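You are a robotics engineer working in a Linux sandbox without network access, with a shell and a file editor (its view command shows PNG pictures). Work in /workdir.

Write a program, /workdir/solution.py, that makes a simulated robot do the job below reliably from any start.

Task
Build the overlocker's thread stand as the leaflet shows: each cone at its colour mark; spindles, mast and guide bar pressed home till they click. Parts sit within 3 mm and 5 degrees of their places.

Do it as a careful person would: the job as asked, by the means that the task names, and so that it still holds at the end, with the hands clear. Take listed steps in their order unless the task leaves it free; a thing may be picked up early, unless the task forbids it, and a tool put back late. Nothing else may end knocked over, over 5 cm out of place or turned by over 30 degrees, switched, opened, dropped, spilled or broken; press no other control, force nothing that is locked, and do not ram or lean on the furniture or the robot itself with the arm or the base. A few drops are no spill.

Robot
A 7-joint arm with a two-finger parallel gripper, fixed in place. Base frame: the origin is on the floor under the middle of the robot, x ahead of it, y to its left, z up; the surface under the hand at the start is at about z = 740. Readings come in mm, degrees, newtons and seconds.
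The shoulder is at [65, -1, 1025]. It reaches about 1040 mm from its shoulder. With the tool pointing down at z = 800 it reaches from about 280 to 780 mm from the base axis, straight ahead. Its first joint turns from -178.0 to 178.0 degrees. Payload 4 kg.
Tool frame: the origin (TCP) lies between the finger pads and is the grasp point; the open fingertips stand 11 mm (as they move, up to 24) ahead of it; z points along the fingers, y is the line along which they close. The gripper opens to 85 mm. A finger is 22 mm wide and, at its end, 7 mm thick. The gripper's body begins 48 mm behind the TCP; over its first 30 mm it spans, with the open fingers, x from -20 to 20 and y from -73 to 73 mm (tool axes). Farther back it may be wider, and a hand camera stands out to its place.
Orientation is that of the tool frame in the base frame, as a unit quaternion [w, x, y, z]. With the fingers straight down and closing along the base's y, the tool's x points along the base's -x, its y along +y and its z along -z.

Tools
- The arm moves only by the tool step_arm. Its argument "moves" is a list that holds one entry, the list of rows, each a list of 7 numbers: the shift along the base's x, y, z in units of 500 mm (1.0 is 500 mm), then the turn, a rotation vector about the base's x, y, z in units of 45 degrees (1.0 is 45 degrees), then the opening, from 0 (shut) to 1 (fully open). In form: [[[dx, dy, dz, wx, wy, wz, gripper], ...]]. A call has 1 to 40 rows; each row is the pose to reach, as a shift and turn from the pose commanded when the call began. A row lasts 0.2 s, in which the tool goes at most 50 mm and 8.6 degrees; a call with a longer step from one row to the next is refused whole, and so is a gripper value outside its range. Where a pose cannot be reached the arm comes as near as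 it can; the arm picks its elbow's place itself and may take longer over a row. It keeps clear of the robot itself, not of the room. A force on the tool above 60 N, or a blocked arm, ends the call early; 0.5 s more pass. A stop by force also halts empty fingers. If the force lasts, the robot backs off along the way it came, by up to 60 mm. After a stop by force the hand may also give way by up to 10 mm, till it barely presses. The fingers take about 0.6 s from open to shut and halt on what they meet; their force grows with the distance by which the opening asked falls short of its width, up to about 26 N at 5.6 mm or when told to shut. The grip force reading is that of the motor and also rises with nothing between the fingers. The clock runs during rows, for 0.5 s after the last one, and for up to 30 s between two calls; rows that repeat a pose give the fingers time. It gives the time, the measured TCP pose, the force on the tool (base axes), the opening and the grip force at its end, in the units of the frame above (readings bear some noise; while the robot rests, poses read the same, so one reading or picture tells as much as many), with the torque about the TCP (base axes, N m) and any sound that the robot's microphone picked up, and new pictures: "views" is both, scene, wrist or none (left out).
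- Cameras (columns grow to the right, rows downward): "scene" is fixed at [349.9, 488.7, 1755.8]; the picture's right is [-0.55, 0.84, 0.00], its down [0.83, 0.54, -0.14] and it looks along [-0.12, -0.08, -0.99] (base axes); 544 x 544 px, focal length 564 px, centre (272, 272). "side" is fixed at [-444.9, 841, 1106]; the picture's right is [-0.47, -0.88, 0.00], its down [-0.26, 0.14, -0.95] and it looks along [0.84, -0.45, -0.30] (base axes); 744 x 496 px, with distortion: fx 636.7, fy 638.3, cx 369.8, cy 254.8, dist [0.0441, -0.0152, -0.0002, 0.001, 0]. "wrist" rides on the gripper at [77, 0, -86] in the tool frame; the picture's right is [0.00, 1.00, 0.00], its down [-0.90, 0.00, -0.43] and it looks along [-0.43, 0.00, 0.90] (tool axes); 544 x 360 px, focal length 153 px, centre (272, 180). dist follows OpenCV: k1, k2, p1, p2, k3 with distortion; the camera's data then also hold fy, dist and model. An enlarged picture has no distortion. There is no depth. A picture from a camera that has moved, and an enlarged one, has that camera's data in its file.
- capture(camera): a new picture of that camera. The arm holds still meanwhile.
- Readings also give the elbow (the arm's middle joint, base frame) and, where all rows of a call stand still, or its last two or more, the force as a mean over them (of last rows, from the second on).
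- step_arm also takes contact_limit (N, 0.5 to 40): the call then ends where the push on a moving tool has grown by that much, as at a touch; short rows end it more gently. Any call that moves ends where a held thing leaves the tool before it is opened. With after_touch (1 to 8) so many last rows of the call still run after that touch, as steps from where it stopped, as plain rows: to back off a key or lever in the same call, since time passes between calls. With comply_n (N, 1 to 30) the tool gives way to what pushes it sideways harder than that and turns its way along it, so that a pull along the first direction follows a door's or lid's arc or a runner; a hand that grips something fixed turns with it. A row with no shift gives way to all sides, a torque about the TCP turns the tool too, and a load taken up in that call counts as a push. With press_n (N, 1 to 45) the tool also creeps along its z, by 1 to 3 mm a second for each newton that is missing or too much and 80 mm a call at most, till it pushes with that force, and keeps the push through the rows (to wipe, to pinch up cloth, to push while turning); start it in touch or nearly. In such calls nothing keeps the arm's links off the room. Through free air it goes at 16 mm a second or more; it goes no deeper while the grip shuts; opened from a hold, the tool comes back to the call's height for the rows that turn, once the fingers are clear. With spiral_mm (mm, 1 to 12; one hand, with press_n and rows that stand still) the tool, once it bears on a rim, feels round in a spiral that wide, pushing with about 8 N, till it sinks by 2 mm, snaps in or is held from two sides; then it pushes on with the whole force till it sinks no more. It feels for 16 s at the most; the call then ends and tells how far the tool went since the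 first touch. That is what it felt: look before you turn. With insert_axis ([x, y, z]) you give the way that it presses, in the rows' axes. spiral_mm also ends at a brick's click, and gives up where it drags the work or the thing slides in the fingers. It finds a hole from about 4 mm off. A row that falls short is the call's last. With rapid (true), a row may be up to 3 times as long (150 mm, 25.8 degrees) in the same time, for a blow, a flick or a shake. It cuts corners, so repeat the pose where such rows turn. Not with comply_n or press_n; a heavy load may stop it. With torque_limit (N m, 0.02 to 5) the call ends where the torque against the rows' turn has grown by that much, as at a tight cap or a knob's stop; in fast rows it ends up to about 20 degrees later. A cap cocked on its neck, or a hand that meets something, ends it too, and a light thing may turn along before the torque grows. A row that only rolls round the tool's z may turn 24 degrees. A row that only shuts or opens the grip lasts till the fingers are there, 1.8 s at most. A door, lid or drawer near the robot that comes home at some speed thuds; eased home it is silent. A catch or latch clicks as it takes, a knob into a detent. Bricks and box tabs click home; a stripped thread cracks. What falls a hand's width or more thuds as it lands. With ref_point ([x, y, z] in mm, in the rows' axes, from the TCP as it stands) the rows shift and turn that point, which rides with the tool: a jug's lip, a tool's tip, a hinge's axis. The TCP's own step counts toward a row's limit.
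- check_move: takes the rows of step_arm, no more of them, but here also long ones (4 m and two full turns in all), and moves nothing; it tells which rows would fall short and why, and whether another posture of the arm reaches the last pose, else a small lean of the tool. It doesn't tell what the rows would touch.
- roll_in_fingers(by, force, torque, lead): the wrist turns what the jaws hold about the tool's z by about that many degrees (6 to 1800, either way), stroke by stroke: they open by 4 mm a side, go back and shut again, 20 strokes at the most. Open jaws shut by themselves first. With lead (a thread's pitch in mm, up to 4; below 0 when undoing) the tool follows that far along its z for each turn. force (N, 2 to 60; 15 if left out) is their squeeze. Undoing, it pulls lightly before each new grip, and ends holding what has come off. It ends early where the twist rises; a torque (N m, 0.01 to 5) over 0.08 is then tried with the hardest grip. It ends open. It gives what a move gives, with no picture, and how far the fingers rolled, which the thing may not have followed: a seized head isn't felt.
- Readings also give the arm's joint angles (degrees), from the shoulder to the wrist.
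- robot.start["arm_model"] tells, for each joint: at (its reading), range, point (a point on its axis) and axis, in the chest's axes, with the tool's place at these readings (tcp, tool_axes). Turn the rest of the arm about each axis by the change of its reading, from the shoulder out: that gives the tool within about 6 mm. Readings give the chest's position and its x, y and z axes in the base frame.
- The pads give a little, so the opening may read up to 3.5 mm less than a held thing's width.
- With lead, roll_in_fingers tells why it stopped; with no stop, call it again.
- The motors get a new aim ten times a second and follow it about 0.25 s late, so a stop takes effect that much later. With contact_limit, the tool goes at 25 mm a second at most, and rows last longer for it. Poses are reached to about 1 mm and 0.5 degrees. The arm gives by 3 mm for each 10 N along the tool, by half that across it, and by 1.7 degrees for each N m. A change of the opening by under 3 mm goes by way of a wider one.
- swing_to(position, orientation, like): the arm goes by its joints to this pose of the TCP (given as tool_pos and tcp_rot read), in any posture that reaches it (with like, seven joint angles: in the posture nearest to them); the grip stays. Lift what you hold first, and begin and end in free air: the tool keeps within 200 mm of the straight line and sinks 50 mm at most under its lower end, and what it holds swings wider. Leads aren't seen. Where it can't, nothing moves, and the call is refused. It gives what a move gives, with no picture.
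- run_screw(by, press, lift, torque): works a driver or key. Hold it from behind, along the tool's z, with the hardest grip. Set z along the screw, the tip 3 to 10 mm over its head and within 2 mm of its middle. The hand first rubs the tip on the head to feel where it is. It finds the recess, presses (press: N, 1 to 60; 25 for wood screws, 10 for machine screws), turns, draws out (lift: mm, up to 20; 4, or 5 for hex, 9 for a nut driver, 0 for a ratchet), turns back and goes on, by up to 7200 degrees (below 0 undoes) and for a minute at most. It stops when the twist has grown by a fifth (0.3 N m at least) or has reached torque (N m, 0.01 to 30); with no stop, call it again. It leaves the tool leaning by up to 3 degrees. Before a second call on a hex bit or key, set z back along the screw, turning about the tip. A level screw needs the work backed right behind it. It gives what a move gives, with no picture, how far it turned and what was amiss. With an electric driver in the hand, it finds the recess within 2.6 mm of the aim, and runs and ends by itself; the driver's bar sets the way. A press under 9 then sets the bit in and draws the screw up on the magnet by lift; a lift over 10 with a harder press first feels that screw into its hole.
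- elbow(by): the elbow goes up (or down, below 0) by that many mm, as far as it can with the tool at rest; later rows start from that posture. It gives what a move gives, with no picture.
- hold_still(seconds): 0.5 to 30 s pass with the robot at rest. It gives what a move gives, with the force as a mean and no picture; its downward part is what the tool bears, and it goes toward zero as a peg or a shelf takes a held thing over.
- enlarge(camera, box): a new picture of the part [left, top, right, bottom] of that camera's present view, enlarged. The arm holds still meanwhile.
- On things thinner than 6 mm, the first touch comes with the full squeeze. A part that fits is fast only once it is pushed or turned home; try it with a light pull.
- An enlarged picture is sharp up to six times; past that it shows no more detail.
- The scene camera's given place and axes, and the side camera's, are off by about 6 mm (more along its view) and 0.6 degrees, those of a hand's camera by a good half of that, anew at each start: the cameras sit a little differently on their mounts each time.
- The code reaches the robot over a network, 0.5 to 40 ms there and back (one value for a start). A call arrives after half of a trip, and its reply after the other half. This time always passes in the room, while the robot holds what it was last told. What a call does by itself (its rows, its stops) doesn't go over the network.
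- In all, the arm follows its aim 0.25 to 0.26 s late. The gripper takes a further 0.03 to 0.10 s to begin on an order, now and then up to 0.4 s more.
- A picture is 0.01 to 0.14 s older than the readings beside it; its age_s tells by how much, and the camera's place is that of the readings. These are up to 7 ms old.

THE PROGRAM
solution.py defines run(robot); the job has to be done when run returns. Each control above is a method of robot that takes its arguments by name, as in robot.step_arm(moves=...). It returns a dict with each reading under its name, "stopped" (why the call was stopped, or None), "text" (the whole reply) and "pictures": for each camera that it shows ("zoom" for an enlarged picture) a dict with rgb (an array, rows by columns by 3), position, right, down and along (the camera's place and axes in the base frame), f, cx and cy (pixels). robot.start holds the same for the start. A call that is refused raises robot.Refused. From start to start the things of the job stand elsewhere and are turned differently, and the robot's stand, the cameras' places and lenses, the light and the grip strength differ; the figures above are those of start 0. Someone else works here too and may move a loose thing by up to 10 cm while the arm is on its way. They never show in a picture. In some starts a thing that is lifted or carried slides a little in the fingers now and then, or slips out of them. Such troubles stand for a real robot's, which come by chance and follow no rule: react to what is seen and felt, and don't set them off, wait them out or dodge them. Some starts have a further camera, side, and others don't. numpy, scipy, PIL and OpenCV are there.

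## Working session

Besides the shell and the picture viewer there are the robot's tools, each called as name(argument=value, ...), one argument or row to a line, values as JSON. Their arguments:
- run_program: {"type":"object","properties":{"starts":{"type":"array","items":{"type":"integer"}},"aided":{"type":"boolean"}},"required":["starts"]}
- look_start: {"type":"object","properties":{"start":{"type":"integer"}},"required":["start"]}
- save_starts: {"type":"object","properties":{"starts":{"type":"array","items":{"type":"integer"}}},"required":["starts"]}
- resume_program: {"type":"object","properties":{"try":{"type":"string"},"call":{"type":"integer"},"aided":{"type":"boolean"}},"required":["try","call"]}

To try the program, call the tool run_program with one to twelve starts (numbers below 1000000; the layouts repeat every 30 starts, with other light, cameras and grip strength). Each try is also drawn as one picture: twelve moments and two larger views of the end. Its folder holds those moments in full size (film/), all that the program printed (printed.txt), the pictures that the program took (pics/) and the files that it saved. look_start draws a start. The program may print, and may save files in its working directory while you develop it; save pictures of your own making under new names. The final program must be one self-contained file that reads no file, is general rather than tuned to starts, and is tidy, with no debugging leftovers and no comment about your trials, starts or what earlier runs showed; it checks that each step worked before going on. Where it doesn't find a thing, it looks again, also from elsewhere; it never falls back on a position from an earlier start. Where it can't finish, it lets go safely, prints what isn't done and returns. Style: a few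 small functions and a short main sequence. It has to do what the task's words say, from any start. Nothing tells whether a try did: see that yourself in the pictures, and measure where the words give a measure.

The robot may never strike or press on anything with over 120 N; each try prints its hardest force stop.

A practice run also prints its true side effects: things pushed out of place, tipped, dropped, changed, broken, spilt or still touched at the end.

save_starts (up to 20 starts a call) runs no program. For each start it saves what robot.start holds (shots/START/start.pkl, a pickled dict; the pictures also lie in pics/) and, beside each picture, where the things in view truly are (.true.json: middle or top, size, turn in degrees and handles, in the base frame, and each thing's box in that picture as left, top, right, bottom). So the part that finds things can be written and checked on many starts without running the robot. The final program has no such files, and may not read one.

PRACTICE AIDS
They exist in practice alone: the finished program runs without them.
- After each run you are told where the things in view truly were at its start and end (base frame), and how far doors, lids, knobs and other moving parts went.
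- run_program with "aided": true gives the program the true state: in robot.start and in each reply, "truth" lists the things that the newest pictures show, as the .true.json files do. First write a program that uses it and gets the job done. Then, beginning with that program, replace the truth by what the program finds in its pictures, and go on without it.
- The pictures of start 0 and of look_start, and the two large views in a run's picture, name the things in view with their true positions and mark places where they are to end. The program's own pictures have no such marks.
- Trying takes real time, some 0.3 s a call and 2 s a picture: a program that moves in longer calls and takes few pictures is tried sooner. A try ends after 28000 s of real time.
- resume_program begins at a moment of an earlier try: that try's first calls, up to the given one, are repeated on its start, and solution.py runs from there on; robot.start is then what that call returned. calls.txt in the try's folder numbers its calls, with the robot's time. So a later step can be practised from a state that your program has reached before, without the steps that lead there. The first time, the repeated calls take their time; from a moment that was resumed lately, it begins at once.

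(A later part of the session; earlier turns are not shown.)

```bash
cd /workdir; cat src/50_arm.py; sed -n 1,330p src/60_bench.py
```

```text
# ---------------------------------------------------------------- the arm

class Arm:
    """The robot's controls in terms of poses."""

    def __init__(self, robot):
        self.robot, self.opening, self.correction = robot, 85, np.eye(4)
        self.clicked = self.popped = self.cramped = False
        self.note(robot.start)
        self.wrist_data = robot.start['pictures']['wrist']
        self.mount = inv(self.tool) @ camera_pose(self.wrist_data)
        model = robot.start['arm_model']
        shoulder, elbow, wrist = np.array(model['point'])[[1, 3, 5]]
        self.shoulder = np.add(robot.start['chest position'], [*model['point'][0][:2], shoulder[2]])
        self.links = norm(elbow - shoulder), norm(wrist - elbow), norm(model['tcp'] - wrist)

    def note(self, reply, aim=None):
        """Takes in a reply's readings and the pose now commanded, if known; tells whether the move ended early."""
        self.reply, self.width, self.force = reply, reply['grip_width'], np.array(reply['wrist_force'])
        self.tool = pose(reply['tool_pos'])
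        self.tool[:3, :3] = Rotation.from_quat(np.roll(reply['tcp_rot'], -1)).as_matrix()
        fell_short = 'out of reach' in reply['text']
        self.aim = self.tool if aim is None or reply['stopped'] or fell_short else aim
        self.cramped |= fell_short
        self.clicked |= any(word in str(reply.get('heard')) for word in ('snap', 'click'))
        if 'pop' in str(reply.get('heard')):
            self.popped = True
            raise Trouble('a part was pulled out again')
        if self.opening == 0 and self.width < 4:
            self.opening = 5
            raise Trouble('the fingers are empty')
        return bool(reply['stopped']) or fell_short

    def call(self, control, **arguments):
        try:
            return getattr(self.robot, control)(**arguments)
        except self.robot.Refused as refusal:
            raise Trouble(f'{control} was refused: {refusal}') from refusal

    def outward(self, point):
        return bearing(point - self.shoulder)

    def twist(self, T):
        """How far the camera's side of the hand is turned from straight outward."""
        return wrap(bearing(T[:3, 1]) + 90 - self.outward(T[:3, 3]))

    def reaches(self, T, bend=15):
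        """Whether the arm gets to T with its elbow up and its wrist bent down by at least that much."""
        upper, fore, hand = self.links
        way = T[:3, 3] - hand * T[:3, 2] - self.shoulder
        length, out = norm(way), unit(way * (1, 1, 0))
        if not (280 < length < upper + fore - 10 and way @ out > 150):
            return False
        drop = np.arccos((fore ** 2 + length ** 2 - upper ** 2) / (2 * fore * length)) - np.arcsin(way[2] / length)
        along = T[:3, 2] @ (out * np.cos(drop) - Z * np.sin(drop))
        under = T[:3, 2] @ (-out * np.sin(drop) - Z * np.cos(drop))
        return under > np.sin(np.radians(bend)) and along > np.cos(np.radians(110)) and abs(self.twist(T)) < 166

    def within_reach(self, T):
        """That pose, with the hand tilted otherwise if the arm's joints call for it."""
        poses = (T @ pose(turn=by * Y) for by in sorted(range(-60, 61, 10), key=abs))
        return next((tilted for tilted in poses if self.reaches(tilted, -90)), T)

    def follow(self, waypoints, step=40, **options):
        """Moves straight from pose to pose; tells whether it was stopped."""
        path = in_steps([self.aim, *waypoints], step)
        while path:
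            count = next((k for k, T in enumerate(path[:39]) if norm(rotvec(T @ inv(self.aim))) > 150), 39)
            chunk, path = path[:count], path[count:]
            rows = [[*(T[:3, 3] - self.aim[:3, 3]) / 500, *rotvec(T @ inv(self.aim)) / 45, self.opening / 85]
                    for T in chunk + chunk[-1:]]
            if self.note(self.call('step_arm', moves=[np.array(rows).tolist()], views='none', **options), chunk[-1]):
                return True
        return False

    def settle(self, T):
        """Goes the short way to T, and takes out what is then left between it and the measured pose."""
        for _ in range(3):
            if self.follow([T @ inv(self.tool) @ self.aim]) or self.is_at(T, 0.4):
                return

    def is_at(self, T, within):
        return norm(T[:3, 3] - self.tool[:3, 3]) < within and norm(rotvec(T @ inv(self.tool))) < 0.7 * within

    def grip(self, opening):
        self.opening = float(np.clip(opening, 0, 85))
        self.follow([self.aim])

    def swing(self, T):
        """Goes to T in an upright posture."""
        like = [self.outward(T[:3, 3]), 15, 0, 100, 0, 50, 0]
        turn = np.roll(Rotation.from_matrix(T[:3, :3]).as_quat(), 1)
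        if self.note(self.call('swing_to', position=T[:3, 3].tolist(), orientation=turn.tolist(), like=like)):
            raise Trouble('the arm was stopped in its swing')
        self.cramped = False

    def look(self, points):
        """An enlarged picture of these points from the hand camera."""
        data = self.wrist_data
        size = np.array(data['rgb'].shape[1::-1])
        local = apply(inv(self.tool @ self.mount @ self.correction), points)
        pixels = local[:, :2] / np.maximum(local[:, 2:], 20) * data['f'] + (data['cx'], data['cy'])
        pixels = np.clip(pixels, 0, size)
        half = size / 2 * np.clip(np.max(np.ptp(pixels, axis=0) / size), 1 / 6, 0.9)
        middle = np.clip((pixels.min(0) + pixels.max(0)) / 2, half, size - half)
        reply = self.call('enlarge', camera='wrist', box=[int(v) for v in (*(middle - half), *(middle + half))])
        hand = [(self.tool, *box) for box in hand_boxes(self.width - 2.5)[:-3]]
        return Picture(reply['pictures']['zoom'], self.correction, hand)


# ---------------------------------------------------------------- what is where

# How each kind is laid out: (the lean of its axis, the level of its clearest edges, the turns to try).
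LAID_OUT = {
    'base': (0, BASE_TOP, np.arange(0, 360, 2)),
    'block': (0, 22, np.arange(0, 90, 5)),
    'pad': (0, 8, [0]),
    'adapter': (0, 34, [0]),
    'cone': (0, 108, [0]),
    'mast': (90, 10, np.arange(0, 180, 1.5)),
    'bar': (0, 10, np.arange(0, 180, 1.5)),
}
# The leans in which a part may come to rest after a fall, the steadiest first.
LEANS = {'spindle': (90, 0), 'pad': (0, 30, 75), 'adapter': (0, 106, 180), 'cone': (0, 94),
         'mast': (90, 70, 45), 'bar': (0, 90)}
# Where a kind's colour is read, and the range of (brightness, red over green, blue over green) it lies in.
TINTS = {
    'base': (line((-150, 20, 24), (150, 20, 24)), (-9, -9, -9), (9, 9, 9)),
    'block': (circle(12, 22), (-1.2, 0.1, -0.7), (0.5, 0.5, -0.1)),
    'spindle': (circle(2, 74), (-1.2, -0.12, -0.12), (1, 0.12, 0.2)),
    'pad': (circle(17, 8), (-1.7, -0.12, -0.06), (-0.4, 0.12, 0.2)),
    'adapter': (circle(9, 34), (-1.5, -1.2, -0.9), (0.3, -0.2, -0.12)),
    'cone': (circle(9.5, 108), (-0.7, -0.12, -0.17), (1, 0.15, 0.12)),
    'mast': (line((0, 5, 0), (0, 5, 250)), (-1.6, -0.2, -0.25), (1, 0.2, 0.25)),
    'bar': (line((-110, 0, 6), (110, 0, 6)), (-0.5, -0.12, -0.17), (1, 0.15, 0.12)),
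}
WALL_BEHIND_LEAFLET, LEAFLET_LEAN = 108, 12.8
STEEP = 30, 35, 25, 40, 20, 15, 45
VIEW = 190, 160     # half the size of the table's patch that one scan covers


@dataclass(eq=False)
class Thing:
    kind: str
    place: np.ndarray
    quality: float = 1
    colour: int = None
    built: bool = False
    astray: bool = False    # found again after a mishap; it may rest on other things

    @property
    def shape(self):
        return SHAPES[self.kind]

    @property
    def count(self):
        """How many like it there are."""
        return 4 if self.kind in ('spindle', 'pad', 'adapter') else 1

    @property
    def middle(self):
        return apply(self.place, self.shape.size[2] / 2 * Z)

    @property
    def top(self):
        return apply(self.place, self.shape.corners())[:, 2].max()

    @property
    def screen(self):
        """A box that hides what lies behind this thing."""
        return self.place, *self.shape.corners()[[0, -1]] * ((0.75, 0.75, 1) if self.shape.round else 1)

    def gap(self, points):
        """How far points are from the column under this thing's top; height counts threefold."""
        size, top = self.shape.size, self.top
        if self.kind == 'bar' and lean(self.place) < 20:
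            top = top - np.interp(abs((points - self.middle) @ self.place[:3, 0]), (20, 45), (0, 9))
        if self.shape.round and lean(self.place) < 20:
            radius = size[0] / 2
            if self.kind == 'cone':
                radius = np.interp(points[:, 2] - self.place[2, 3], (10, 99, 101), (26.3, 19.5, 12.3))
            beside = norm((points - self.middle)[:, :2], axis=1) - radius
        else:
            level = abs(self.place[2, :3]) < 0.7
            beside = (abs((points - self.middle) @ self.place[:3, :3]) - size / 2)[:, level].max(1)
        return np.maximum(beside, 3 * (points[:, 2] - top))


class Bench:
    """What stands on the table, and the ways to look at it and to move over it."""

    def __init__(self, arm):
        self.arm, self.things, self.white, self.marks = arm, [], None, None
        self.base = self.room = self.held = self.hold = self.grasp = None
        self.failed = []        # tool poses of grasps that did not work out
        self.untouched = []     # pictures of the table from before the work began

    def of(self, kind, built=False):
        return [thing for thing in self.things if thing.kind == kind and thing.built == built]

    def changed(self, gone, come=()):
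        """The bench as it would be with some things gone and others come."""
        bench = copy.copy(self)
        bench.things = [t for t in self.things if t not in gone] + list(come)
        return bench

    def window(self, spot):
        """The level pose on the table under a spot."""
        return pose((*spot[:2], self.room[2, 3]), rotvec(self.room))

    def tint(self, picture, points, rank=50):
        """(brightness, red over green, blue over green) as logarithms, against the base's colour."""
        r, g, b = np.log((picture.colour(points, rank) + 1) / self.white)
        return np.array([(r + g + b) / 3, r - g, b - g])

    def room_gap(self, points):
        """How far points are from the table, the leaflet and the wall."""
        x, y, z = apply(inv(self.room), points).T
        leaflet = np.max([z * np.tan(np.radians(LEAFLET_LEAN)) - y, abs(x) - 215, z - 300], axis=0)
        return np.min([3 * z, leaflet, WALL_BEHIND_LEAFLET - y], axis=0)

    def clearance(self, points, skip=None):
        near = [t for t in self.things if t is not skip and t is not self.held
                and norm((t.middle - points[0])[:2]) < 250 + max(t.shape.size[:2]) / 2]
        return min([self.room_gap(points).min()] + [thing.gap(points).min() for thing in near])

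    # ---- moving

    def safe_height(self, *tools):
        """The TCP's height at which the hand and its load pass over everything."""
        hang = [27]
        if self.held:
            hang += [T[2, 3] - apply(T @ self.hold, self.held.shape.corners())[:, 2].min() for T in tools]
        return max([self.room[2, 3] + 108] + [t.top for t in self.things if t is not self.held]) + max(hang) + 30

    def headroom(self, points):
        """How far points are above the table and all that stands under or close beside them."""
        flat = points * (1, 1, 0) + self.room[2, 3] * Z
        clutter = 45 * (abs(apply(inv(self.base.place), flat)[:, 0]) > 350)    # beyond the patch with the parts
        floors = [np.where(self.room_gap(flat + 20 * Z) < 10, np.inf, flat[:, 2] + clutter)]
        floors += [np.where(t.gap(flat) < 20, t.top, 0) for t in self.things]
        return (points[:, 2] - np.max(floors, axis=0)).min()

    def lowered(self, way):
        """That way, rising no sooner than the hand and its load must, so that a part has not far to fall."""
        load = np.vstack([hand_points(self.grasp.width), apply(self.hold, self.held.shape.skin())])
        way, heights = way[:1] + in_steps(distinct(way), 35), [self.arm.aim[2, 3]]
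        for T in way:
            spare = min(self.headroom(apply(T, load)) - 25, T[2, 3] - heights[-1])
            while spare > 0 and not self.arm.reaches(raised(T, -spare), -90):
                spare -= 20
            heights.append(T[2, 3] - max(spare, 0))
        return [raised(T, height - T[2, 3]) for T, height in zip(way, heights[2:] + heights[-1:])]

    def travel(self, goal):
        """Up, over by a lane well clear of the leaflet and of the table's edge, and down to the goal."""
        arm, start = self.arm, self.arm.aim
        height = self.safe_height(start, goal)
        up, over = (raised(T, max(0, height - T[2, 3])) for T in (start, goal))
        way = [up, over]
        if norm(over[:3, 3] - up[:3, 3]) > 100 or norm(rotvec(goal @ inv(start))) > 30:
            backs = [apply(inv(self.room), T[:3, 3])[1] for T in way]
            lane = [pose(self.room[:3, 1] * (np.clip(y, -200 if self.held else y, -110) - y)) @ T
                    for T, y in zip(way, backs)]
            ends = np.array([(*T[:3, 3], arm.twist(T), hand_tilt(T)) for T in lane])
            way[1:1] = [hand_pose(place, arm.outward(place) + twist, tilt)
                        for *place, twist, tilt in np.linspace(*ends, 7)]
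        way = [arm.within_reach(T) for T in way]
        way = distinct([start, *(self.lowered(way) if self.held else way), goal])
        if arm.follow(way[1:]) or not arm.is_at(goal, 6):
            raise Trouble('the arm was stopped on its way')

    def straighten_arm(self):
        """If the arm is cramped, its elbow has wandered or its wrist flipped, swings it upright, high in front."""
        arm, place = self.arm, apply(self.room, (-100, -230, 0))
        joints = arm.reply['joint angles']
        if not (arm.cramped or abs(joints[2]) > 30 or abs(joints[4]) > 90 or joints[5] < 0):
            return
        print('  STRAIGHTEN', joints)  #dbg
        for tilt in (5, 25, 45, 5):
            T = hand_pose(place, arm.outward(place), tilt)
            T = raised(T, self.safe_height(T, arm.aim) + 50 - place[2])
            with contextlib.suppress(Trouble):
                self.travel(T)
            with contextlib.suppress(Trouble):
                return arm.swing(T)
            print('  REFUSED', arm.reply['joint angles'])  #dbg
            arm.note(arm.call('elbow', by=300))
        raise Trouble('the arm cannot be straightened')

    def go_look(self, point, distance, turn=0, tilts=(15, 20, 10, 25, 5, 30, 35, 40)):
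        """Brings the hand camera to that distance from a point, with a free view of it."""
        self.straighten_arm()
        for extra, side, tilt in itertools.product((0, 40, 80, 120), (0, 30, -30, 60, -60), tilts):
            T = hand_pose((0, 0, 0), bearing(self.room[:3, 1]) + turn + side, tilt)
            T[:3, 3] = point - apply(T, self.arm.mount[:3, 3] + unit(np.array([-0.15, 0, 1])) * (distance + extra))
            if (self.arm.reaches(T) and self.arm.reaches(raised(T, max(0, self.safe_height(T) - T[2, 3])))
                    and self.clearance(apply(T, hand_points(self.arm.opening))) > 25):
                return self.travel(T)
        raise Trouble('no view of that spot is within reach')

    # ---- looking

    def has_its_colour(self, picture, thing):
        """Whether a thing looks like its kind in colour; notes a cone's thread colour."""
        spot, low, high = TINTS[thing.kind]
        thread, lying = circle(16, 99), thing.shape.round and lean(thing.place) > 45
        if lying:
            width, _, length = thing.shape.size
            spot = thread = np.vstack([line((x, 0, 0.2 * length), (x, 0, 0.8 * length))
                                       for x in np.linspace(-0.3, 0.3, 4) * width])
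        if thing.kind == 'cone':
            gaps = norm(self.marks - self.tint(picture, apply(thing.place, thread[:, 0])), axis=1)
            thing.colour = int(np.argmin(gaps))
            if lying:
                return gaps.min() < 0.7
        rank = 85 if lying and thing.kind == 'spindle' else 50    # its flanks mirror the table
        tint = self.tint(picture, apply(thing.place, spot[:, 0]), rank)
        return np.all((low < tint) & (tint < high))

    def see_again(self, picture, thing):
        """Measures a known thing anew; it becomes doubtful if it isn't there."""
        place, quality, shown = fit_resting([picture], thing.shape, thing.place)
        seen = quality > (0.4 if thing.astray or thing.kind == 'block' else 0.55) and shown > 0.35
        thing.place, thing.quality = (place, quality + 0.05) if seen else (thing.place, 0)
        return seen

    def notice(self, picture, spot, half, kinds):
        """Brings what is known of these kinds round a spot up to date, as far as they rest as they were laid out."""
        window = self.window(spot)
        kept = [t for t in self.things if t.built]
        loose = [t for t in self.things if not t.built]
        for thing in loose:
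            if (thing.kind in kinds and (abs(apply(inv(window), thing.middle)[:2]) < half).all()
                    and picture.shows(apply(thing.place, thing.shape.corners())).all()):
                self.see_again(picture, thing)
        for kind in kinds:
            for place, quality, shown in matches(picture, kind, window, half, 6):
                thing = Thing(kind, place, quality)
                if quality > (0.5 if kind == 'block' else 0.62) and shown > 0.8 and self.has_its_colour(picture, thing):
                    loose.append(thing)
        for thing in sorted(loose, key=lambda t: (not t.quality, not t.astray, t.kind == 'pad', t.kind == 'mast',
                                                  -t.quality)):
            if thing.astray and thing.quality or self.is_possible(thing, kept):
                kept.append(thing)
        self.things = kept

    def is_possible(self, thing, others):
        """Whether a thing could be where it seems to be, beside the others."""
        core = apply(thing.place, thing.shape.corners() * (0.6, 0.6, 1))
        core = np.vstack([core, thing.middle]) * (1, 1, 0) + (self.room[2, 3] + 1) * Z
        rivals = [t for t in others if {t.kind, thing.kind} != {'spindle', 'block'}]
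        alike = sum((t.kind, t.colour) == (thing.kind, thing.colour) for t in others)
        most = 8 if thing.quality and thing.count > 1 else thing.count
        return alike < most and self.room_gap(core).min() > 0 and all(t.gap(core).min() > 0 for t in rivals)

    def count_spindles(self, picture, block):
        """Notes in which of the block's holes a spindle stands."""
        holes = [Thing('spindle', block.place @ pose((x, y, 4))) for x, y in BLOCK_HOLES]
        if block.quality and picture.shows(np.array([apply(t.place, 74 * Z) for t in holes])).all():
            self.things = [t for t in self.things if t.kind != 'spindle' or t.built or t.astray]
            filled = [t for t in holes if self.has_its_colour(picture, t)]
            if len(filled) + sum(t.kind == 'spindle' for t in self.things) > 4:    # one may lie across a hole
                filled = [t for t in filled if fit_free([picture], t.shape, t.place, 2, 2)[1] > 0.52]
            self.things += filled

    def scan(self, spot, turn=0, but=None):
        """Looks at the table round a spot, for all kinds but one."""
        spot = self.window(spot)[:3, 3]
        self.go_look(spot, 360, turn)
        picture = self.arm.look(spot + circle(160, 0)[:, 0])
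        self.notice(picture, spot, VIEW, [kind for kind in LAID_OUT if kind not in ('base', but)])
        for block in self.of('block'):
            self.count_spindles(picture, block)
        return picture

    def survey_spots(self):
        return self.on_table([(0, -50), (-270, -30), (-270, -220), (0, -230), (270, -220), (270, -30)])

    def on_table(self, spots):
        """Points on the table, given sideways from the base's middle and backward from the leaflet's foot."""
        across = apply(inv(self.room), self.base.middle)[0]
        return apply(self.room, [(across + x, y, 0) for x, y in spots])

    def free_spots(self, thing, angle):
        """Poses with that lean on the bare table round the base, the farthest from all things first."""
        reach = 320 - max(thing.shape.size) / 2
        spots, options = self.on_table(itertools.product(np.linspace(-reach, reach, 29), range(-280, -59, 20))), []
        others = [t for t in self.things if t is not thing]
        turns = {'mast': (90, -90), 'bar': (0, 180)}.get(thing.kind, (0,) if angle < 45 else (180, 90, -90, 0))
        for turn in turns:
            rest = pose(turn=rotvec(self.room) + turn * Z) @ thing.shape.rest(angle)
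            rest = pose(-apply(rest, thing.shape.size[2] / 2 * Z) * (1, 1, 0)) @ rest
            points = (spots[:, None] + apply(rest, thing.shape.edges[::2, 0]) * (1, 1, 0)).reshape(-1, 3)
            gaps = np.array([t.gap(points).reshape(len(spots), -1).min(1) for t in others])
            merit = (gaps.T - [(t.top - self.room[2, 3]) / 4 for t in others]).min(1).clip(None, 55)
            merit[(gaps.min(0) < 8) | (gaps[others.index(self.base)] < 30)] = -np.inf
            for _ in range(4):
                best = np.argmax(merit)
                options.append((merit[best], pose(spots[best]) @ rest))
                merit[norm(spots - spots[best], axis=1) < 80] = -np.inf
        return [place for merit, place in sorted(options, key=lambda option: -option[0]) if merit > -np.inf]

    # ---- searching

    def seats(self, kind):
        return [self.seat(kind, slot) for slot in ((0,) if kind in ('mast', 'bar') else HOLES)]

    def socket(self, thing):
        """The seat that a part is in or on its way down to, if any."""
        how = HANDLING[thing.kind]
        for seat in self.seats(thing.kind):
            off = inv(seat) @ thing.place
            if norm(off[:2, 3]) < 4 and -5 < off[2, 3] < how.entry - how.seat and lean(off) < 12:
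                return seat
        return None

    def nests(self, kind):
        """Poses in which a fallen part may have caught in a loose thing: a spindle in its block, a cone on another."""
        if kind == 'spindle':
            return [block.place @ tipped((x, y, 10), toward, 12) for block in self.of('block')
                    for x, y in BLOCK_HOLES for toward in range(0, 360, 45)]
        return [cone.place @ pose(82 * Z) for cone in self.of('cone') if kind == 'cone']

    def is_caught(self, thing):
        return self.socket(thing) is not None or any(
            norm((inv(nest) @ thing.place)[:3, 3]) < 9 and lean(inv(nest) @ thing.place) < 15
            for nest in self.nests(thing.kind))

    def is_borne(self, thing, within):
        """Whether a part rests on something, rather than in the air or, unless it is plain to see, inside a thing."""
        others = [t for t in self.things if t.quality and not (t.kind == 'spindle' and t.built)]
        lowered, lifted = (min(gap(apply(raised(thing.place, by), thing.shape.skin())).min()
                               for gap in [self.room_gap] + [t.gap for t in others]) for by in (-within, within))
        return lowered < 0 and (lifted > -within or thing.quality > 0.7) or self.is_caught(thing)

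    def hide_known(self, picture):
        """Takes the leaflet and all known things out of what a picture shows."""
        picture.screens.append((self.room @ pose(turn=-LEAFLET_LEAN * X), (-216, -14, -10), (216, 110, 300)))
        for thing in self.things:
```

```bash
cd /workdir; sed -n 330,570p src/60_bench.py; cat dev/hook.py dev/e13.py; cat g.sh h.sh k.sh
```

```text
        for thing in self.things:
            if thing.quality:
                picture.screens.append(thing.screen)
                picture.overlook(thing.shape, thing.place)

    def is_new_one(self, thing, wanted, pictures, earlier):
        """Whether a match could be the wanted part, and is neither a known one nor a stretch of some long edge."""
        known = earlier + [t for t in self.things if t.kind == wanted.kind and t.quality]
        step = 0.8 * thing.shape.size[2] * Z
        onward = [thing.place @ pose(side * step) for side in (-1, 1) if lean(thing.place) > 45]
        return (all(norm(thing.middle - t.middle) > 20 for t in known)
                and any(self.has_its_colour(p, thing) for p in pictures) and thing.colour == wanted.colour
                and self.is_borne(thing, 6)
                and all(fit_free(pictures, thing.shape, place, 1, 1)[1] < 0.7 * thing.quality for place in onward))

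    def candidates(self, pictures, wanted, guesses, spots, half):
        """What could be the wanted part, near the guessed poses or in any pose round the spots; the likeliest first."""
        shape, guesses, earlier = wanted.shape, list(guesses), []
        for picture in pictures:
            self.hide_known(picture)
        for spot, floor, angle in itertools.product(spots, (0, 11, 23), LEANS[wanted.kind]):
            window, rest = raised(self.window(spot), floor), shape.rest(angle)
            turns = np.arange(0, 360, max(2, 300 / max(shape.size))) if angle % 180 or not shape.round else [0]
            level = apply(rest, shape.size[2] / 2 * Z)[2]
            guesses += [guess for p in pictures for guess in propose(p, shape, rest, level, window, half, turns, 2)]
        for place, quality in sorted((fit_free(pictures, shape, guess) for guess in guesses), key=lambda f: -f[1]):
            thing = Thing(wanted.kind, place, quality, astray=True)
            if quality > 0.4 and self.is_new_one(thing, wanted, pictures, earlier):
                earlier.append(thing)
                yield thing

    def suspects(self, picture, spot, wanted):
        """The few things round a spot that are new in a scan and are like the wanted part."""
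        kind = wanted.kind
        laid_out = matches(picture, kind, self.window(spot), VIEW, 6) if kind in LAID_OUT else []
        guesses = self.seats(kind) + self.nests(kind) + [place for place, *_ in laid_out]
        if kind == 'spindle':
            picture.overlook_unchanged(self.untouched, (self.room[2, 3], self.base.top))
        tiles = [spot + self.room[:3, :2] @ shift for shift in itertools.product((-110, 0, 110), repeat=2)]
        found = list(itertools.islice(self.candidates([picture], wanted, guesses, tiles, (55, 55)), 3))
        print('  suspects', [(apply(inv(self.base.place), t.middle).round(), round(lean(t.place)), float(round(t.quality, 2))) for t in found])  #dbg
        return found

    def examine(self, suspect):
        """Looks closely at a suspect from three sides; returns what may be the wanted part there."""
        pictures, point, size = [], suspect.middle, max(suspect.shape.size)
        for turn, tilts in ((-45, STEEP), (0, (-5, 0, 5, 10, 20, 45)), (45, STEEP)):
            with contextlib.suppress(Trouble):
                self.go_look(point, max(180, size), turn, tilts)
                pictures.append(self.arm.look(point + circle(size / 2 + 25, 0)[:, 0]))
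        return self.measure(pictures, suspect) if len(pictures) > 1 else []

    def measure(self, pictures, suspect):
        found = self.candidates(pictures, suspect, [suspect.place], [suspect.middle], (35, 35))
        found = list(itertools.islice(found, 2))
        for thing in found:
            thing.place, thing.quality = polish(pictures, thing.shape, thing.place)
            print('  examine', apply(inv(self.base.place), thing.middle), round(lean(thing.place), 1), round(bearing((inv(self.base.place) @ thing.place)[:3, 2])), round(thing.quality, 2), self.is_borne(thing, 3))  #dbg
            if not self.is_caught(thing):
                self.put_on_floor(pictures, thing)
        return [thing for thing in found if self.is_borne(thing, 3)]

    def put_on_floor(self, pictures, thing):
        """Prefers a plain rest on the table or on a level top to a freely measured pose that is much the same."""
        shape, skin = thing.shape, apply(thing.place, thing.shape.skin())
        angle = min(LEANS[thing.kind], key=lambda angle: abs(angle - lean(thing.place)))
        turn = bearing(thing.place[:3, 2]) - 90 if angle % 180 else bearing(thing.place[:3, 0])
        place = pose(turn=turn * Z) @ shape.rest(angle)
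        floors = [self.room[2, 3]] + [t.top for t in self.things if t.quality and t.gap(skin).min() < 9]
        place[:2, 3] += (thing.middle - apply(place, shape.size[2] / 2 * Z))[:2]
        place[2, 3] += min(floors, key=lambda floor: abs(floor - skin[:, 2].min()))
        place, quality, shown = max((fit_resting(pictures, shape, place @ pose(side * X), 3) for side in (-1, 0, 1)),
                                    key=lambda f: f[1])
        quality *= min(1, shown + 0.2)
        spun = place @ pose(turn=bearing((inv(place) @ thing.place)[:3, 0]) * Z)
        misfit = abs(skin - apply(spun, shape.skin()))[:, 2].max()
        print('   resting', round(quality, 2), round(shown, 2), apply(inv(self.base.place), Thing(thing.kind, place).middle), round(misfit, 1))  #dbg
        if misfit < 6.5 or quality > thing.quality - 0.05:
            thing.place, thing.quality = place, (quality + thing.quality) / 2

    def find(self, wanted):
        """The loose parts like the wanted one; searches till all of them, or at last any, are accounted for."""
        def alike():
            return [t for t in self.things if (t.kind, t.colour) == (wanted.kind, wanted.colour)]

        def loose():
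            return [t for t in alike() if t.quality and not t.built]

        def missing():
            return sum(t.quality > 0 for t in alike()) < wanted.count

        def accept(least):
            best = max(seen, key=lambda t: t.quality, default=None)
            if best and best.quality > least and missing():
                self.things.append(best)
                seen[:] = [t for t in seen if norm(t.middle - best.middle) > 20]

        last, examined, seen = [t.middle for t in alike() if not t.quality][-1:], [], []
        spots = [*last, *self.survey_spots()]
        spots.sort(key=lambda spot: sum(norm(spot - point) for point in last))
        for turn, least in ((0, 0.52), (50, 0.49), (-50, 0.46), (25, 0.46), (-25, 0.43)):
            for spot in itertools.takewhile(lambda _: missing(), spots):
                picture = self.scan(spot, turn, but=wanted.kind)
                for suspect in self.suspects(picture, spot, wanted) if missing() else []:
                    if missing() and all(norm(suspect.middle - point) > 15 for point in examined):
                        examined.append(suspect.middle)
                        seen += self.examine(suspect)
                        accept(0.62)
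            accept(least)
            examined.clear()
            if loose():
                self.things = [t for t in self.things if t.quality or t not in alike()]
                return loose()
        raise Lost(f'no loose {wanted.kind} is to be seen')

    # ---- the base

    def seat(self, kind, slot):
        """The pose of a part that is home."""
        return self.base.place @ pose((slot, 0, HANDLING[kind].seat))

    def check_base(self, slot=0, share=1.1):
        """Measures the base anew, from that share of its length round a slot; tells whether it is still there."""
        shape = SHAPES['base']
        picture = self.arm.look(apply(self.base.place, shape.corners() * (share, 1.1, 1) + slot * 0.6 * X))
        parts = [(t.place, t.shape) for t in self.things if t.built and t is not self.base]
        if self.held:
            parts.append((self.arm.tool @ self.hold, self.held.shape))
        picture.screens += [(place, *shape.corners()[[0, -1]]) for place, shape in parts]
        place, quality, shown = fit_resting([picture], shape, self.base.place, 3)
        print('  base', apply(inv(self.base.place) @ place, slot * X)[:2] - (slot, 0), round(quality, 2), round(shown, 2))  #dbg
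        if quality > 0.6:
            self.move_base(place)
        return quality > 0.6 or shown < 0.05

    def find_base(self):
        """Makes sure of the base's place, and searches round it if it has been moved."""
        if not self.check_base():
            picture = self.arm.look(apply(self.base.place, rectangle(520, 280, BASE_TOP)[:, 0]))
            last, (place, quality) = self.base.place, best_base(picture, self.base.place, (130, 130))
            self.move_base(place if quality else last)
            if not self.check_base():
                self.move_base(last)
                raise Trouble('the base is not to be seen')

    def move_base(self, place):
        for thing in self.things:
            if thing.built and thing is not self.base:
                thing.place = place @ inv(self.base.place) @ thing.place
        self.base.place = place


def matches(picture, kind, window, half, count, reach=4):
    """(pose, quality, share shown) of the best matches in a window for a kind as it is laid out."""
    shape, (angle, level, turns) = SHAPES[kind], LAID_OUT[kind]
    guesses = propose(picture, shape, shape.rest(angle), level, window, half, turns, count)
    return [fit_resting([picture], shape, guess, reach) for guess in guesses]


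def best_base(picture, window, half):
    """The best match for the base in a window, and its quality."""
    fits = [(place, quality * shown) for place, quality, shown in matches(picture, 'base', window, half, 3, 6)]
    return max(fits, key=lambda f: f[1], default=(None, 0))


def spot_base(arm):
    """The base's rough pose, from the scene camera; the arm moves aside if it is in the way."""
    for side in (0, -35, 70, -105):
        if side:
            out = arm.outward(arm.tool[:3, 3]) + side
            with contextlib.suppress(Trouble):
                arm.swing(hand_pose(apply(pose(arm.shoulder + 60 * Z, out * Z), 380 * X), out, 10))
        picture = Picture(arm.call('capture', camera='scene')['pictures']['scene'])
        eye, along = picture.camera[:3, 3], picture.camera[:3, 2]
        window = pose(eye + along * (TABLE - eye[2]) / along[2])
        place, quality = best_base(picture, window, (400, 400))
        if quality > 0.55:
            return place
    raise Trouble('the base is not to be seen')


def find_leaflet(picture, base):
    """The level pose at the middle of the leaflet's foot: paper just inside its outline, none outside."""
    leaning, shape = pose(2 * Z, -LEAFLET_LEAN * X), SHAPES['leaflet']
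    rim = np.vstack([line((-210, 0, 0), (210, 0, 0))[:, 0], *(line((x, 0, 0), (x, 0, 90), spacing=3)[:, 0]
                                                              for x in (-213.5, 213.5))])
    inward = np.where(rim[:, 2:] > 0, -np.sign(rim[:, :1]) * X, Z)
    shifts = np.array(list(itertools.product(range(-240, 241, 3), range(42, 130, 2), [0])))
    _, green, blue = np.moveaxis(picture.rgb + 1, 2, 0)
    white = picture.colour(apply(base, TINTS['base'][0][:, 0]))
    paper = np.clip(np.minimum(green / white[1], blue / white[2]), 0.3, 0.85).astype(np.float32)
    scores = {}
    for turn in range(-8, 9, 2):
        room = base @ pose(turn=turn * Z)
        inner, outer = (picture.read(paper, picture.project(apply(room, apply(leaning, rim + side * inward)
                                                                  + shifts[:, None]))) for side in (3, -4))
        contrast = (inner - outer).mean(1)
        scores[contrast.max()] = room @ pose(shifts[contrast.argmax()])
    print('  leaflet', max(scores))  #dbg
    if max(scores) < 0.1:
        raise Trouble('the leaflet is not to be seen')
    return fit_resting([picture], shape, scores[max(scores)] @ leaning, 3)[0] @ inv(leaning)


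def set_up(arm):
    """Finds base and leaflet, calibrates the hand camera on the base, and reads the colour marks."""
    bench, shape = Bench(arm), SHAPES['base']
    base = spot_base(arm)
    bench.room = base @ pose(45 * Y)
    with contextlib.suppress(Trouble):    # else the arm is straightened on its way to the first look
        arm.swing(hand_pose(apply(base, (0, -200, 280)), bearing(base[:3, 1]), 20))
    arm.grip(85)
    bench.go_look(apply(base, (0, 0, 0)), 380)
    overview = arm.look(apply(base, [(-260, -90, 0), (260, -90, 0), (-330, 130, 150), (330, 130, 150)]))
    base, quality = best_base(overview, base, (120, 120))
    if quality < 0.35:
        raise Trouble('the hand camera does not find the base')
    pictures = [overview]
    for turn, tilts, distance in ((0, (5, 10, 15, 20), 260), (65, (25,), 240), (-65, (25,), 240), (0, (30, 25), 220)):
        bench.go_look(apply(base, BASE_TOP * Z), distance, turn, tilts)
        pictures.append(arm.look(apply(base, shape.corners() * 1.1)))
    x, quality, _ = fit(pictures, shape, lambda x, p: (p.given @ pose(x[:3], x[3:6]), base @ pose(x[6:9], x[9] * Z)),
                        (4, 4, 8, 0.5, 0.5, 0.5, 10, 10, 1, 2), 10)
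    if quality < 0.7:
        raise Trouble('the hand camera could not be calibrated')
    arm.correction, base = pose(x[:3], x[3:6]), base @ pose(x[6:9], x[9] * Z)
    overview.camera = overview.given @ arm.correction
    bench.base = Thing('base', base, built=True)
    bench.things.append(bench.base)
    bench.white = overview.colour(apply(base, TINTS['base'][0][:, 0]))
    bench.marks = np.array([bench.tint(overview, apply(base, circle(3, BASE_TOP, x=x, y=MARK_Y)[:, 0])) for x in HOLES])
    bench.room = find_leaflet(overview, base)
    return bench




# ---- dev hook
import pickle as _pk, sys as _sys, traceback as _tb, builtins as _bi
LIMIT=globals().get('LIMIT',760); _LOG=[]; _OUT=open('out.txt','w'); _N=[0]
def print(*a):
    _bi.print(f'[{_N[0]}|{len(_LOG)}]',*a,file=_OUT,flush=True)
class _Rob:
    def __init__(s,r): s._r=r; s.start=r.start; s.Refused=r.Refused; s.last=None
    def __getattr__(s,n):
        f=getattr(s._r,n)
        def g(**k):
            if _N[0]>LIMIT: raise RuntimeError('watchdog')
            s.last=f(**k); _N[0]+=1
            t=[l for l in s.last['text'].split('\n') if any(w in l for w in ('heard','out of reach','left the tool','thud','click','block'))]
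            if t: print('     !!',n,' / '.join(t)[:230])
            return s.last
        return g
_look=Arm.look
def _look2(self,*a,**k):
    p=_look(self,*a,**k); f=_sys._getframe(1); b=f.f_locals.get('bench') or f.f_locals.get('b') or f.f_locals.get('self')
    r=self.robot.last; pic=dict(r['pictures']['zoom']); pic['jpg']=cv2.imencode('.png',pic.pop('rgb'))[1]
    _LOG.append(dict(tag=f.f_code.co_name,call=_N[0],pic=pic,tool=self.tool,width=self.width,truth=r.get('truth'),C=self.correction,
        hold=getattr(b,'hold',None),held=getattr(getattr(b,'held',None),'kind',None),room=getattr(b,'room',None),white=getattr(b,'white',None),marks=getattr(b,'marks',None),
        things=[(t.kind,t.place,t.colour,t.built,t.quality) for t in getattr(b,'things',[])]))
    return p
Arm.look=_look2
_recover=recover
def recover(b):
    k=b.held and b.held.kind
    try: _recover(b)
    finally:
        if k: print('   truth after',k,[(t['name'][-8:],apply(inv(b.base.place),t['centre']).round(),t['tilt']) for t in b.arm.robot.last.get('truth') or [] if k in t['name'].split()[-1] or t['tilt']>3])
_run=run
def run(robot):
    np.set_printoptions(precision=2,suppress=True,linewidth=160)
    try: _run(_Rob(robot))
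    except Exception: print(_tb.format_exc()); _bi.print('CRASH',_tb.format_exc()[-300:])
    _pk.dump(dict(log=_LOG,start=robot.start),open('log.pkl','wb'))
# slips while a part goes down its post: the fingers open for a moment in mid-way and shut again
LIMIT=1100
def prepare(b,left):
    arm=b.arm;rng=np.random.default_rng(int(abs(b.base.place[0,3])*10)+1);armed=[0];call=arm.call
    def dropping(control,**k):
        if control=='step_arm' and armed[0] and b.held and len(k['moves'][0])>7:
            rows=k['moves'][0];wide=min(1,(arm.width+6)/85)
            if armed[0]=='down' and k.get('contact_limit')==4:
                r=int(rng.integers(5,11));armed[0]=0
                rep=call(control,**dict(k,moves=[rows[:r]]))
                rep=dict(call(control,moves=[[[0,0,0,0,0,0,wide]]+[[0]*7]*6],views='wrist'));rep['stopped']='emulated'
                print('DROP down',b.held.kind,r,len(rows),apply(inv(b.base.place),rep['tool_pos']),rep['grip_width']);return rep
            if armed[0]=='early' and 'contact_limit' not in k and foot_height(b)>15:
                r=int(rng.integers(1,len(rows)//2));armed[0]=0
                k['moves']=[rows[:r]+[[*row[:6],wide] for row in rows[r:r+3]]]
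                call(control,**k);rep=dict(call(control,moves=[[[0,0,0,0,0,0,wide]]*2+[[0]*7]*6],views='wrist'));rep['stopped']='emulated'
                print('DROP early',b.held.kind,r,len(rows),apply(inv(b.base.place),rep['tool_pos']),rep['grip_width']);return rep
        return call(control,**k)
    arm.call=dropping
    for i,step in enumerate(left):
        armed[0]=DROPS.get(i,0)
        persist(lambda:build(b,left[:i+1]),8,lambda:recover(b))
    return []
DROPS={1:'down',5:'down',7:'early',9:'down',11:'early',13:'down',15:'early',16:'down',17:'down'}
# summary of a run's log: troubles and oddities
for r in "$@"; do echo "== $r $(grep -c STEP runs/$r/out.txt) steps, $(grep -c ' press ' runs/$r/out.txt) presses, $(grep -c ' down ' runs/$r/out.txt) downs"; grep -E 'DROP|GAVE|Stopped|built|TROUBLE|SLID|!!|ASIDE|NOT|DONE|Error|recover' runs/$r/out.txt | grep -v 'heard: snap' | sed 's/  */ /g' | cut -c1-190 | head -${N:-16}; done
# compact log
grep -vE '  base|joints|  down|STRAIGHTEN|leaflet|  recover|  gripped|heard: thud$' runs/$1/out.txt | sed 's/array//g; s/np.float64//g; s/  */ /g; s/[()]//g; s/\.,/,/g' | sed -E "s/(STEP '[a-z]*', [-0-9]*).*/\1/" | cut -c1-${W:-200} | sed -n "${2:-1},${3:-999}p"
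# very compact log of a drop test
W=${W:-150} sh h.sh $1 | grep -vE 'suspects \[\]|\] aim [a-z]* [01]\.|\] press|heard: snap|resting|\] set down|\] seat|truth after|fingers are empty' | grep -vE '\] hold .*[0-9] $' | awk '{k=$0; sub(/^[^ ]* /,"",k); if (k ~ /^STEP/) {if (k==last) next; last=k}; print}' | sed -E "s/([0-9]{2})\.[0-9]+/\1/g" | sed -n "${2:-1},${3:-999}p"
```

```bash
cd /workdir; ls runs | tail -12; for r in runs/035* runs/031*; do echo $r; grep STEP $r/out.txt | grep '?' | cut -c1-150 | head -8; done; cat dev/ed.py; cat dev/t32.py; cat dev/t33.py
```

```text
033_start3
033_start4
033_start6
034_start21
035_start10
035_start18
035_start21
035_start22
036_start18
036_start2
036_start20
036_start6
runs/035_start10
[165|33] STEP ('spindle', 124, None) ad ad ad ad ba bl co0 co2 co1 co3 ma pa pa pa pa sp?
[430|90] STEP ('adapter', 50, None) ad? ad ba bl co1 co0 co2 co3 ma
[456|97] STEP ('adapter', 50, None) ad ad? ba bl co1 co2 co0 co3 ma
runs/035_start18
[232|48] STEP ('pad', 50, None) ad ad ad ad ba bl co1 co0 co3 co2 ma pa pa?
[235|48] STEP ('pad', 50, None) ad ad ad ad ba bl co1 co0 co3 co2 ma pa pa?
runs/035_start21
[197|45] STEP ('pad', 50, None) ad ad ad ad ba bl co0 co1 co2 co3 ma pa? pa
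runs/035_start22
[393|87] STEP ('cone', -124, 0) ba bl co1 co3 co0? ma
runs/031_start20
runs/031_start21
runs/031_start22
runs/031_start23
def sub(path, old, new, count=1):
    s=open(path).read()
    assert s.count(old)>=1, (path, old[:60])
    open(path,'w').write(s.replace(old,new,count))
def between(path, a, b, new):
    s=open(path).read(); i=s.index(a); j=s.index(b,i) if b else len(s)
    open(path,'w').write(s[:i]+new+s[j:])
from off import *
# random resting poses of a fallen part; can the planner get it home?
seed=int(sys.argv[1]);kinds=sys.argv[2].split(',');end=time.time()+float(sys.argv[3]);n=0
def case(k):
    rng=np.random.default_rng(k);kind=kinds[k%len(kinds)];i=int(rng.integers(24));b=layout(i)
    order=list(HANDLING);m=int(rng.integers(4)) if kind not in('mast','bar') else 0
    for kk in order[:order.index(kind)+1]:
        ts=b.of(kk);rng.shuffle(ts)
        for j,t in enumerate(ts):
            if kk!=kind or j<m: t.place,t.built=b.seats(kk)[j],True
    t=b.of(kind)[0];b.things.remove(t);sh=t.shape;ang={'spindle':90,'adapter':106,'cone':94,'mast':90,'pad':0,'bar':0}[kind]
    def free(T):
        p=apply(T,sh.skin());q=apply(inv(b.room),p)
        return min(o.gap(p).min() for o in b.things)>0 and b.room_gap(p+3*Z).min()>0 and q[:,0].min()>-370 and q[:,0].max()<370 and q[:,1].min()>-350
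    while True:
        T=b.room@pose((rng.uniform(-300,300),rng.uniform(-260,-20),0),rng.uniform(0,360)*Z)@sh.rest(ang)
        if free(T): break
    # rolls on till it meets something
    d=rng.choice([-1,1]);rad={'adapter':74,'cone':390}.get(kind,1e5)
    for _ in range(int(rng.uniform(0,60)) if kind in('spindle','adapter','cone') else 0):
        c=apply(T,rad*Z)*(1,1,0);N=pose(c,d*np.degrees(2/rad)*Z)@pose(-c)@T
        if not free(N): break
        T=N
    t.place,t.astray=T,True;b.things.append(t);return i,b,t,b.seats(kind)[m]
def solve(b,t,target):
    notes=[]
    for _ in range(8):
        g=plan(b,[t],target);move=None if g else plan_room(b,t,target) or plan_room(b,t,target,True)
        if not move: break
        a,spot=move;notes.append(f'{a.thing.kind[:3]}{lean(spot):.0f}'+'D'*(a.hold is None))
        a.thing.place=spot if lean(spot)>45 else pose((*spot[:2,3],740),bearing(spot[:3,0])*Z)
    return bool(g or plan(b,[t],target,least=0)),notes
if __name__=='__main__':
  stat={}
  for k in itertools.count(seed):
    if time.time()>end: break
    i,b,t,target=case(k);w=where(b,t);az=round(bearing((inv(b.room)@t.place)[:3,2 if lean(t.place)>45 else 0]));t0=time.time();ok,notes=solve(b,t,target)
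    stat.setdefault(t.kind,[]).append(ok)
    if not ok or len(notes)>3 or time.time()-t0>40: print(k,'L',i,t.kind,w,az,'ok' if ok else 'FAIL',notes,round(time.time()-t0),flush=True)
  print({k:(sum(v),len(v)) for k,v in stat.items()})
import sys
ks=[int(a) for a in sys.argv[1:]];sys.argv=['','0','adapter,cone' if ks[0]<1000 else 'spindle,pad','0']
from t32 import *
for k in ks:
    i,b,t,target=case(k);w=where(b,t);az=round(bearing((inv(b.room)@t.place)[:3,2]));t0=time.time();ok,notes=solve(b,t,target)
    print(k,'L',i,t.kind,w,az,'ok' if ok else 'FAIL',notes,round(time.time()-t0),flush=True)grep: runs/031_start20/out.txt: No such file or directory
grep: runs/031_start21/out.txt: No such file or directory
grep: runs/031_start22/out.txt: No such file or directory
grep: runs/031_start23/out.txt: No such file or directory
```

```bash
cd /workdir; cat src/20_shapes.py src/30_hand.py; ls dev/e*.py; head -30 dev/e10.py
```

```text
# ---------------------------------------------------------------- shapes
# An edge is a row of (point, tangent, normal of one face, normal of the other face).

def circle(r, z, faces=((0, 1), (0, 1)), x=0, y=0):
    """A level rim; its faces' normals are given as (outward, upward)."""
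    a = np.linspace(0, 2 * np.pi, int(20 + 1.5 * r), endpoint=False)
    out = np.c_[np.cos(a), np.sin(a), 0 * a]
    return np.stack([out * r + (x, y, z), np.cross(Z, out)] + [out * s + Z * u for s, u in faces], 1)


def line(a, b, faces=(Z, Z), spacing=8):
    a, b = np.array(a, float), np.array(b, float)
    count = int(6 + norm(b - a) / spacing)
    return np.array([[a + (b - a) * t, unit(b - a), *faces] for t in (np.arange(count) + 1) / (count + 1)])


def rectangle(w, d, z, x=0, y=0, normal=Z):
    corners = [(x + i * w / 2, y + j * d / 2, z) for i, j in ((-1, -1), (1, -1), (1, 1), (-1, 1))]
    return np.vstack([line(corners[k - 1], corners[k], (normal, normal)) for k in range(4)])


def cuboid(w, d, h, spacing=8):
    size, edges = np.array([w, d, h]) / 2, []
    for (a, b, c), i, j in itertools.product(((X, Y, Z), (Y, Z, X), (Z, X, Y)), (-1, 1), (-1, 1)):
        middle = (i * b + j * c) * size + h / 2 * Z
        edges.append(line(middle - a * size, middle + a * size, (i * b, j * c), spacing))
    return np.vstack(edges)


class Shape:
    """A part in its own frame: origin in the middle of its foot, z up as it stands when built in."""

    def __init__(self, size, edges, flanks=()):
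        self.size, self.edges, self.round = np.array(size, float), np.vstack(edges), len(flanks) > 0
        self.flanks = np.array([(r0 + (r1 - r0) * t, z0 + (z1 - z0) * t, (r1 - r0) / (z1 - z0), side)
                                for r0, z0, r1, z1 in flanks for side in (-1, 1)
                                for t in np.linspace(0.1, 0.9, int(3 + (z1 - z0) / 4))]).reshape(-1, 4)

    def outline(self, eye):
        """Points and tangents of the edges and silhouettes that face an eye in the part's frame."""
        points, tangents = self.edges[:, 0], self.edges[:, 1]
        facing = (np.einsum('nkj,nj->nk', self.edges[:, 2:], unit(eye - points)) > 0.03).any(1)
        r, z, slope, side = self.flanks.T
        cos = (r + slope * (eye[2] - z)) / max(norm(eye[:2]), 1e-6)
        a = np.arctan2(eye[1], eye[0]) + side * np.arccos(np.clip(cos, -1, 1))
        out, seen = np.c_[np.cos(a), np.sin(a), 0 * a], abs(cos) < 0.9
        return (np.vstack([points[facing], (out * r[:, None] + Z * z[:, None])[seen]]),
                np.vstack([tangents[facing], unit(out * slope[:, None] + Z)[seen]]))

    def corners(self):
        return np.array(list(itertools.product((-0.5, 0.5), (-0.5, 0.5), (0, 1)))) * self.size

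    def skin(self):
        """Points all over its surface."""
        if not self.round:
            return box_points([self.corners()[[0, -1]]])
        return np.vstack([self.edges[:, 0]] + [circle(r, z)[::3, 0] for r, z, *_ in self.flanks[::2]])

    def bottom(self, place):
        return apply(place, self.skin())[:, 2].min()

    def rest(self, angle):
        """The pose in which it rests on the level with its top tipped by that angle toward y."""
        place = tipped((0, 0, 0), 90, angle)
        return raised(place, -self.bottom(place))

    def end_for_end(self):
        return pose(self.size[2] * Z, 180 * X)


TOP, SIDE, FOOT, UNDER = ((0, 1), (1, 0)), ((1, 0), (1, 0)), ((0, -1), (1, 0)), ((0, -1), (0, -1))
HOLES = (-124, -50, 50, 124)
BLOCK_HOLES = list(itertools.product((-24, 24), repeat=2))
BASE_TOP, MARK_Y = 24, -34.2
SHAPES = {
    'base': Shape((320, 80, BASE_TOP),
                  [rectangle(320, 80, BASE_TOP), rectangle(14.4, 10.4, BASE_TOP)]
                  + [circle(5.2, BASE_TOP, x=x) for x in HOLES]
                  + [rectangle(40, 10, BASE_TOP + 0.3, x, MARK_Y) for x in HOLES]),
    'leaflet': Shape((427, 3, 298), [line(a, b, (-Y, -Y)) for a, b in itertools.pairwise(
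        ((-213.5, 0, 298), (-213.5, 0, 0), (213.5, 0, 0), (213.5, 0, 298)))]),
    'block': Shape((80, 80, 22), [rectangle(80, 80, 22)] + [circle(6, 22, x=x, y=y) for x, y in BLOCK_HOLES]),
    'spindle': Shape((10, 10, 74), [circle(4.05, 73.7, TOP), circle(4.9, 0.3, SIDE), circle(4.05, 0.3, UNDER)],
                     [(5, 1, 5, 70)]),
    'pad': Shape((54, 54, 8), [circle(27, 8, TOP), circle(27, 0, FOOT), circle(6, 7)], [(27, 0, 27, 8)]),
    'adapter': Shape((38, 38, 34),
                     [circle(12.5, 34, TOP), circle(5.5, 34), circle(19, 0, FOOT), circle(5.5, 0, UNDER)],
                     [(19, 0, 19, 13), (19, 13, 12.5, 34)]),
    'cone': Shape((52, 52, 108), [circle(12.3, 108, TOP), circle(6.9, 108), circle(19.6, 98, SIDE),
                                  circle(25, 0, FOOT)], [(26, 10, 19.5, 97)]),
    'mast': Shape((14, 10, 250), [cuboid(14, 10, 250, spacing=40)]),
    'bar': Shape((280, 18, 20), [cuboid(280, 18, 10), rectangle(32, 18, 19.5)]
                 + [circle(6.3, 10.3, x=x) for x in HOLES]
                 + [line(a, b, (y * Y / 9,) * 2) for y in (-9, 9) for a, b in itertools.pairwise(
                     ((-16, y, 10), (-16, y, 19.5), (16, y, 19.5), (16, y, 10)))]),
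}


# ---------------------------------------------------------------- the hand's form

def fingertip(opening):
    """How far the fingertips stand ahead of the TCP."""
    return np.interp(opening, (0, 15, 38, 54, 70, 85), (24, 24.2, 22.9, 20.3, 15.8, 10.6))


def hand_boxes(opening):
    """Boxes (low corner, high corner) in the tool frame that hold the hand."""
    h, tip = opening / 2, fingertip(opening)
    finger = np.array([((-11, h, tip - 38), (11, h + 7.5, tip)),
                       ((-8, h, tip - 38), (8, h + 14, tip - 7)),
                       ((-19, h, tip - 50), (19, h + 24, tip - 37)),
                       ((-19, 0.7 * h, tip - 62), (19, h + 32, tip - 46)),
                       ((-19, 0.4 * h, -55), (19, h / 2 + 50, tip - 60))])
    body = [((-20, -30, -95), (20, 30, -48)), ((-20, -70, -95), (20, 70, -55)), ((-38, -38, -142), (38, 38, -86)),
            ((-58, -20, -112), (-30, 20, -68)), ((-42, -42, -330), (42, 42, -142)),
            ((38, -46, -162), (92, 46, -138)), ((66, -16, -112), (103, 16, -72))]
    return np.vstack([finger, np.sort(finger * (1, -1, 1), axis=1), body])


def box_points(boxes):
    """Points on the boxes' faces."""
    points = []
    for low, high in boxes:
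        grid = np.array(list(itertools.product(*(np.linspace(a, b, int((b - a) / 8) + 2)
                                                 for a, b in zip(low, high)))))
        points.append(grid[((grid == low) | (grid == high)).any(1)])
    return np.vstack(points)


@functools.cache
def hand_points(opening):
    return box_points(hand_boxes(opening))


def hand_pose(place, heading, tilt):
    """The closing axis level, the camera's side toward heading, the fingers tilted that way from straight down."""
    return pose(place, heading * Z) @ pose(turn=180 * X) @ pose(turn=tilt * Y)


def hand_tilt(T):
    return np.degrees(np.arctan2(T[2, 0], -T[2, 2]))


dev/e1.py
dev/e10.py
dev/e11.py
dev/e12.py
dev/e13.py
dev/e2.py
dev/e3.py
dev/e4.py
dev/e5.py
dev/e6.py
dev/e7.py
dev/e8.py
dev/e9.py
dev/ed.py
dev/env.py
LIMIT=345
```

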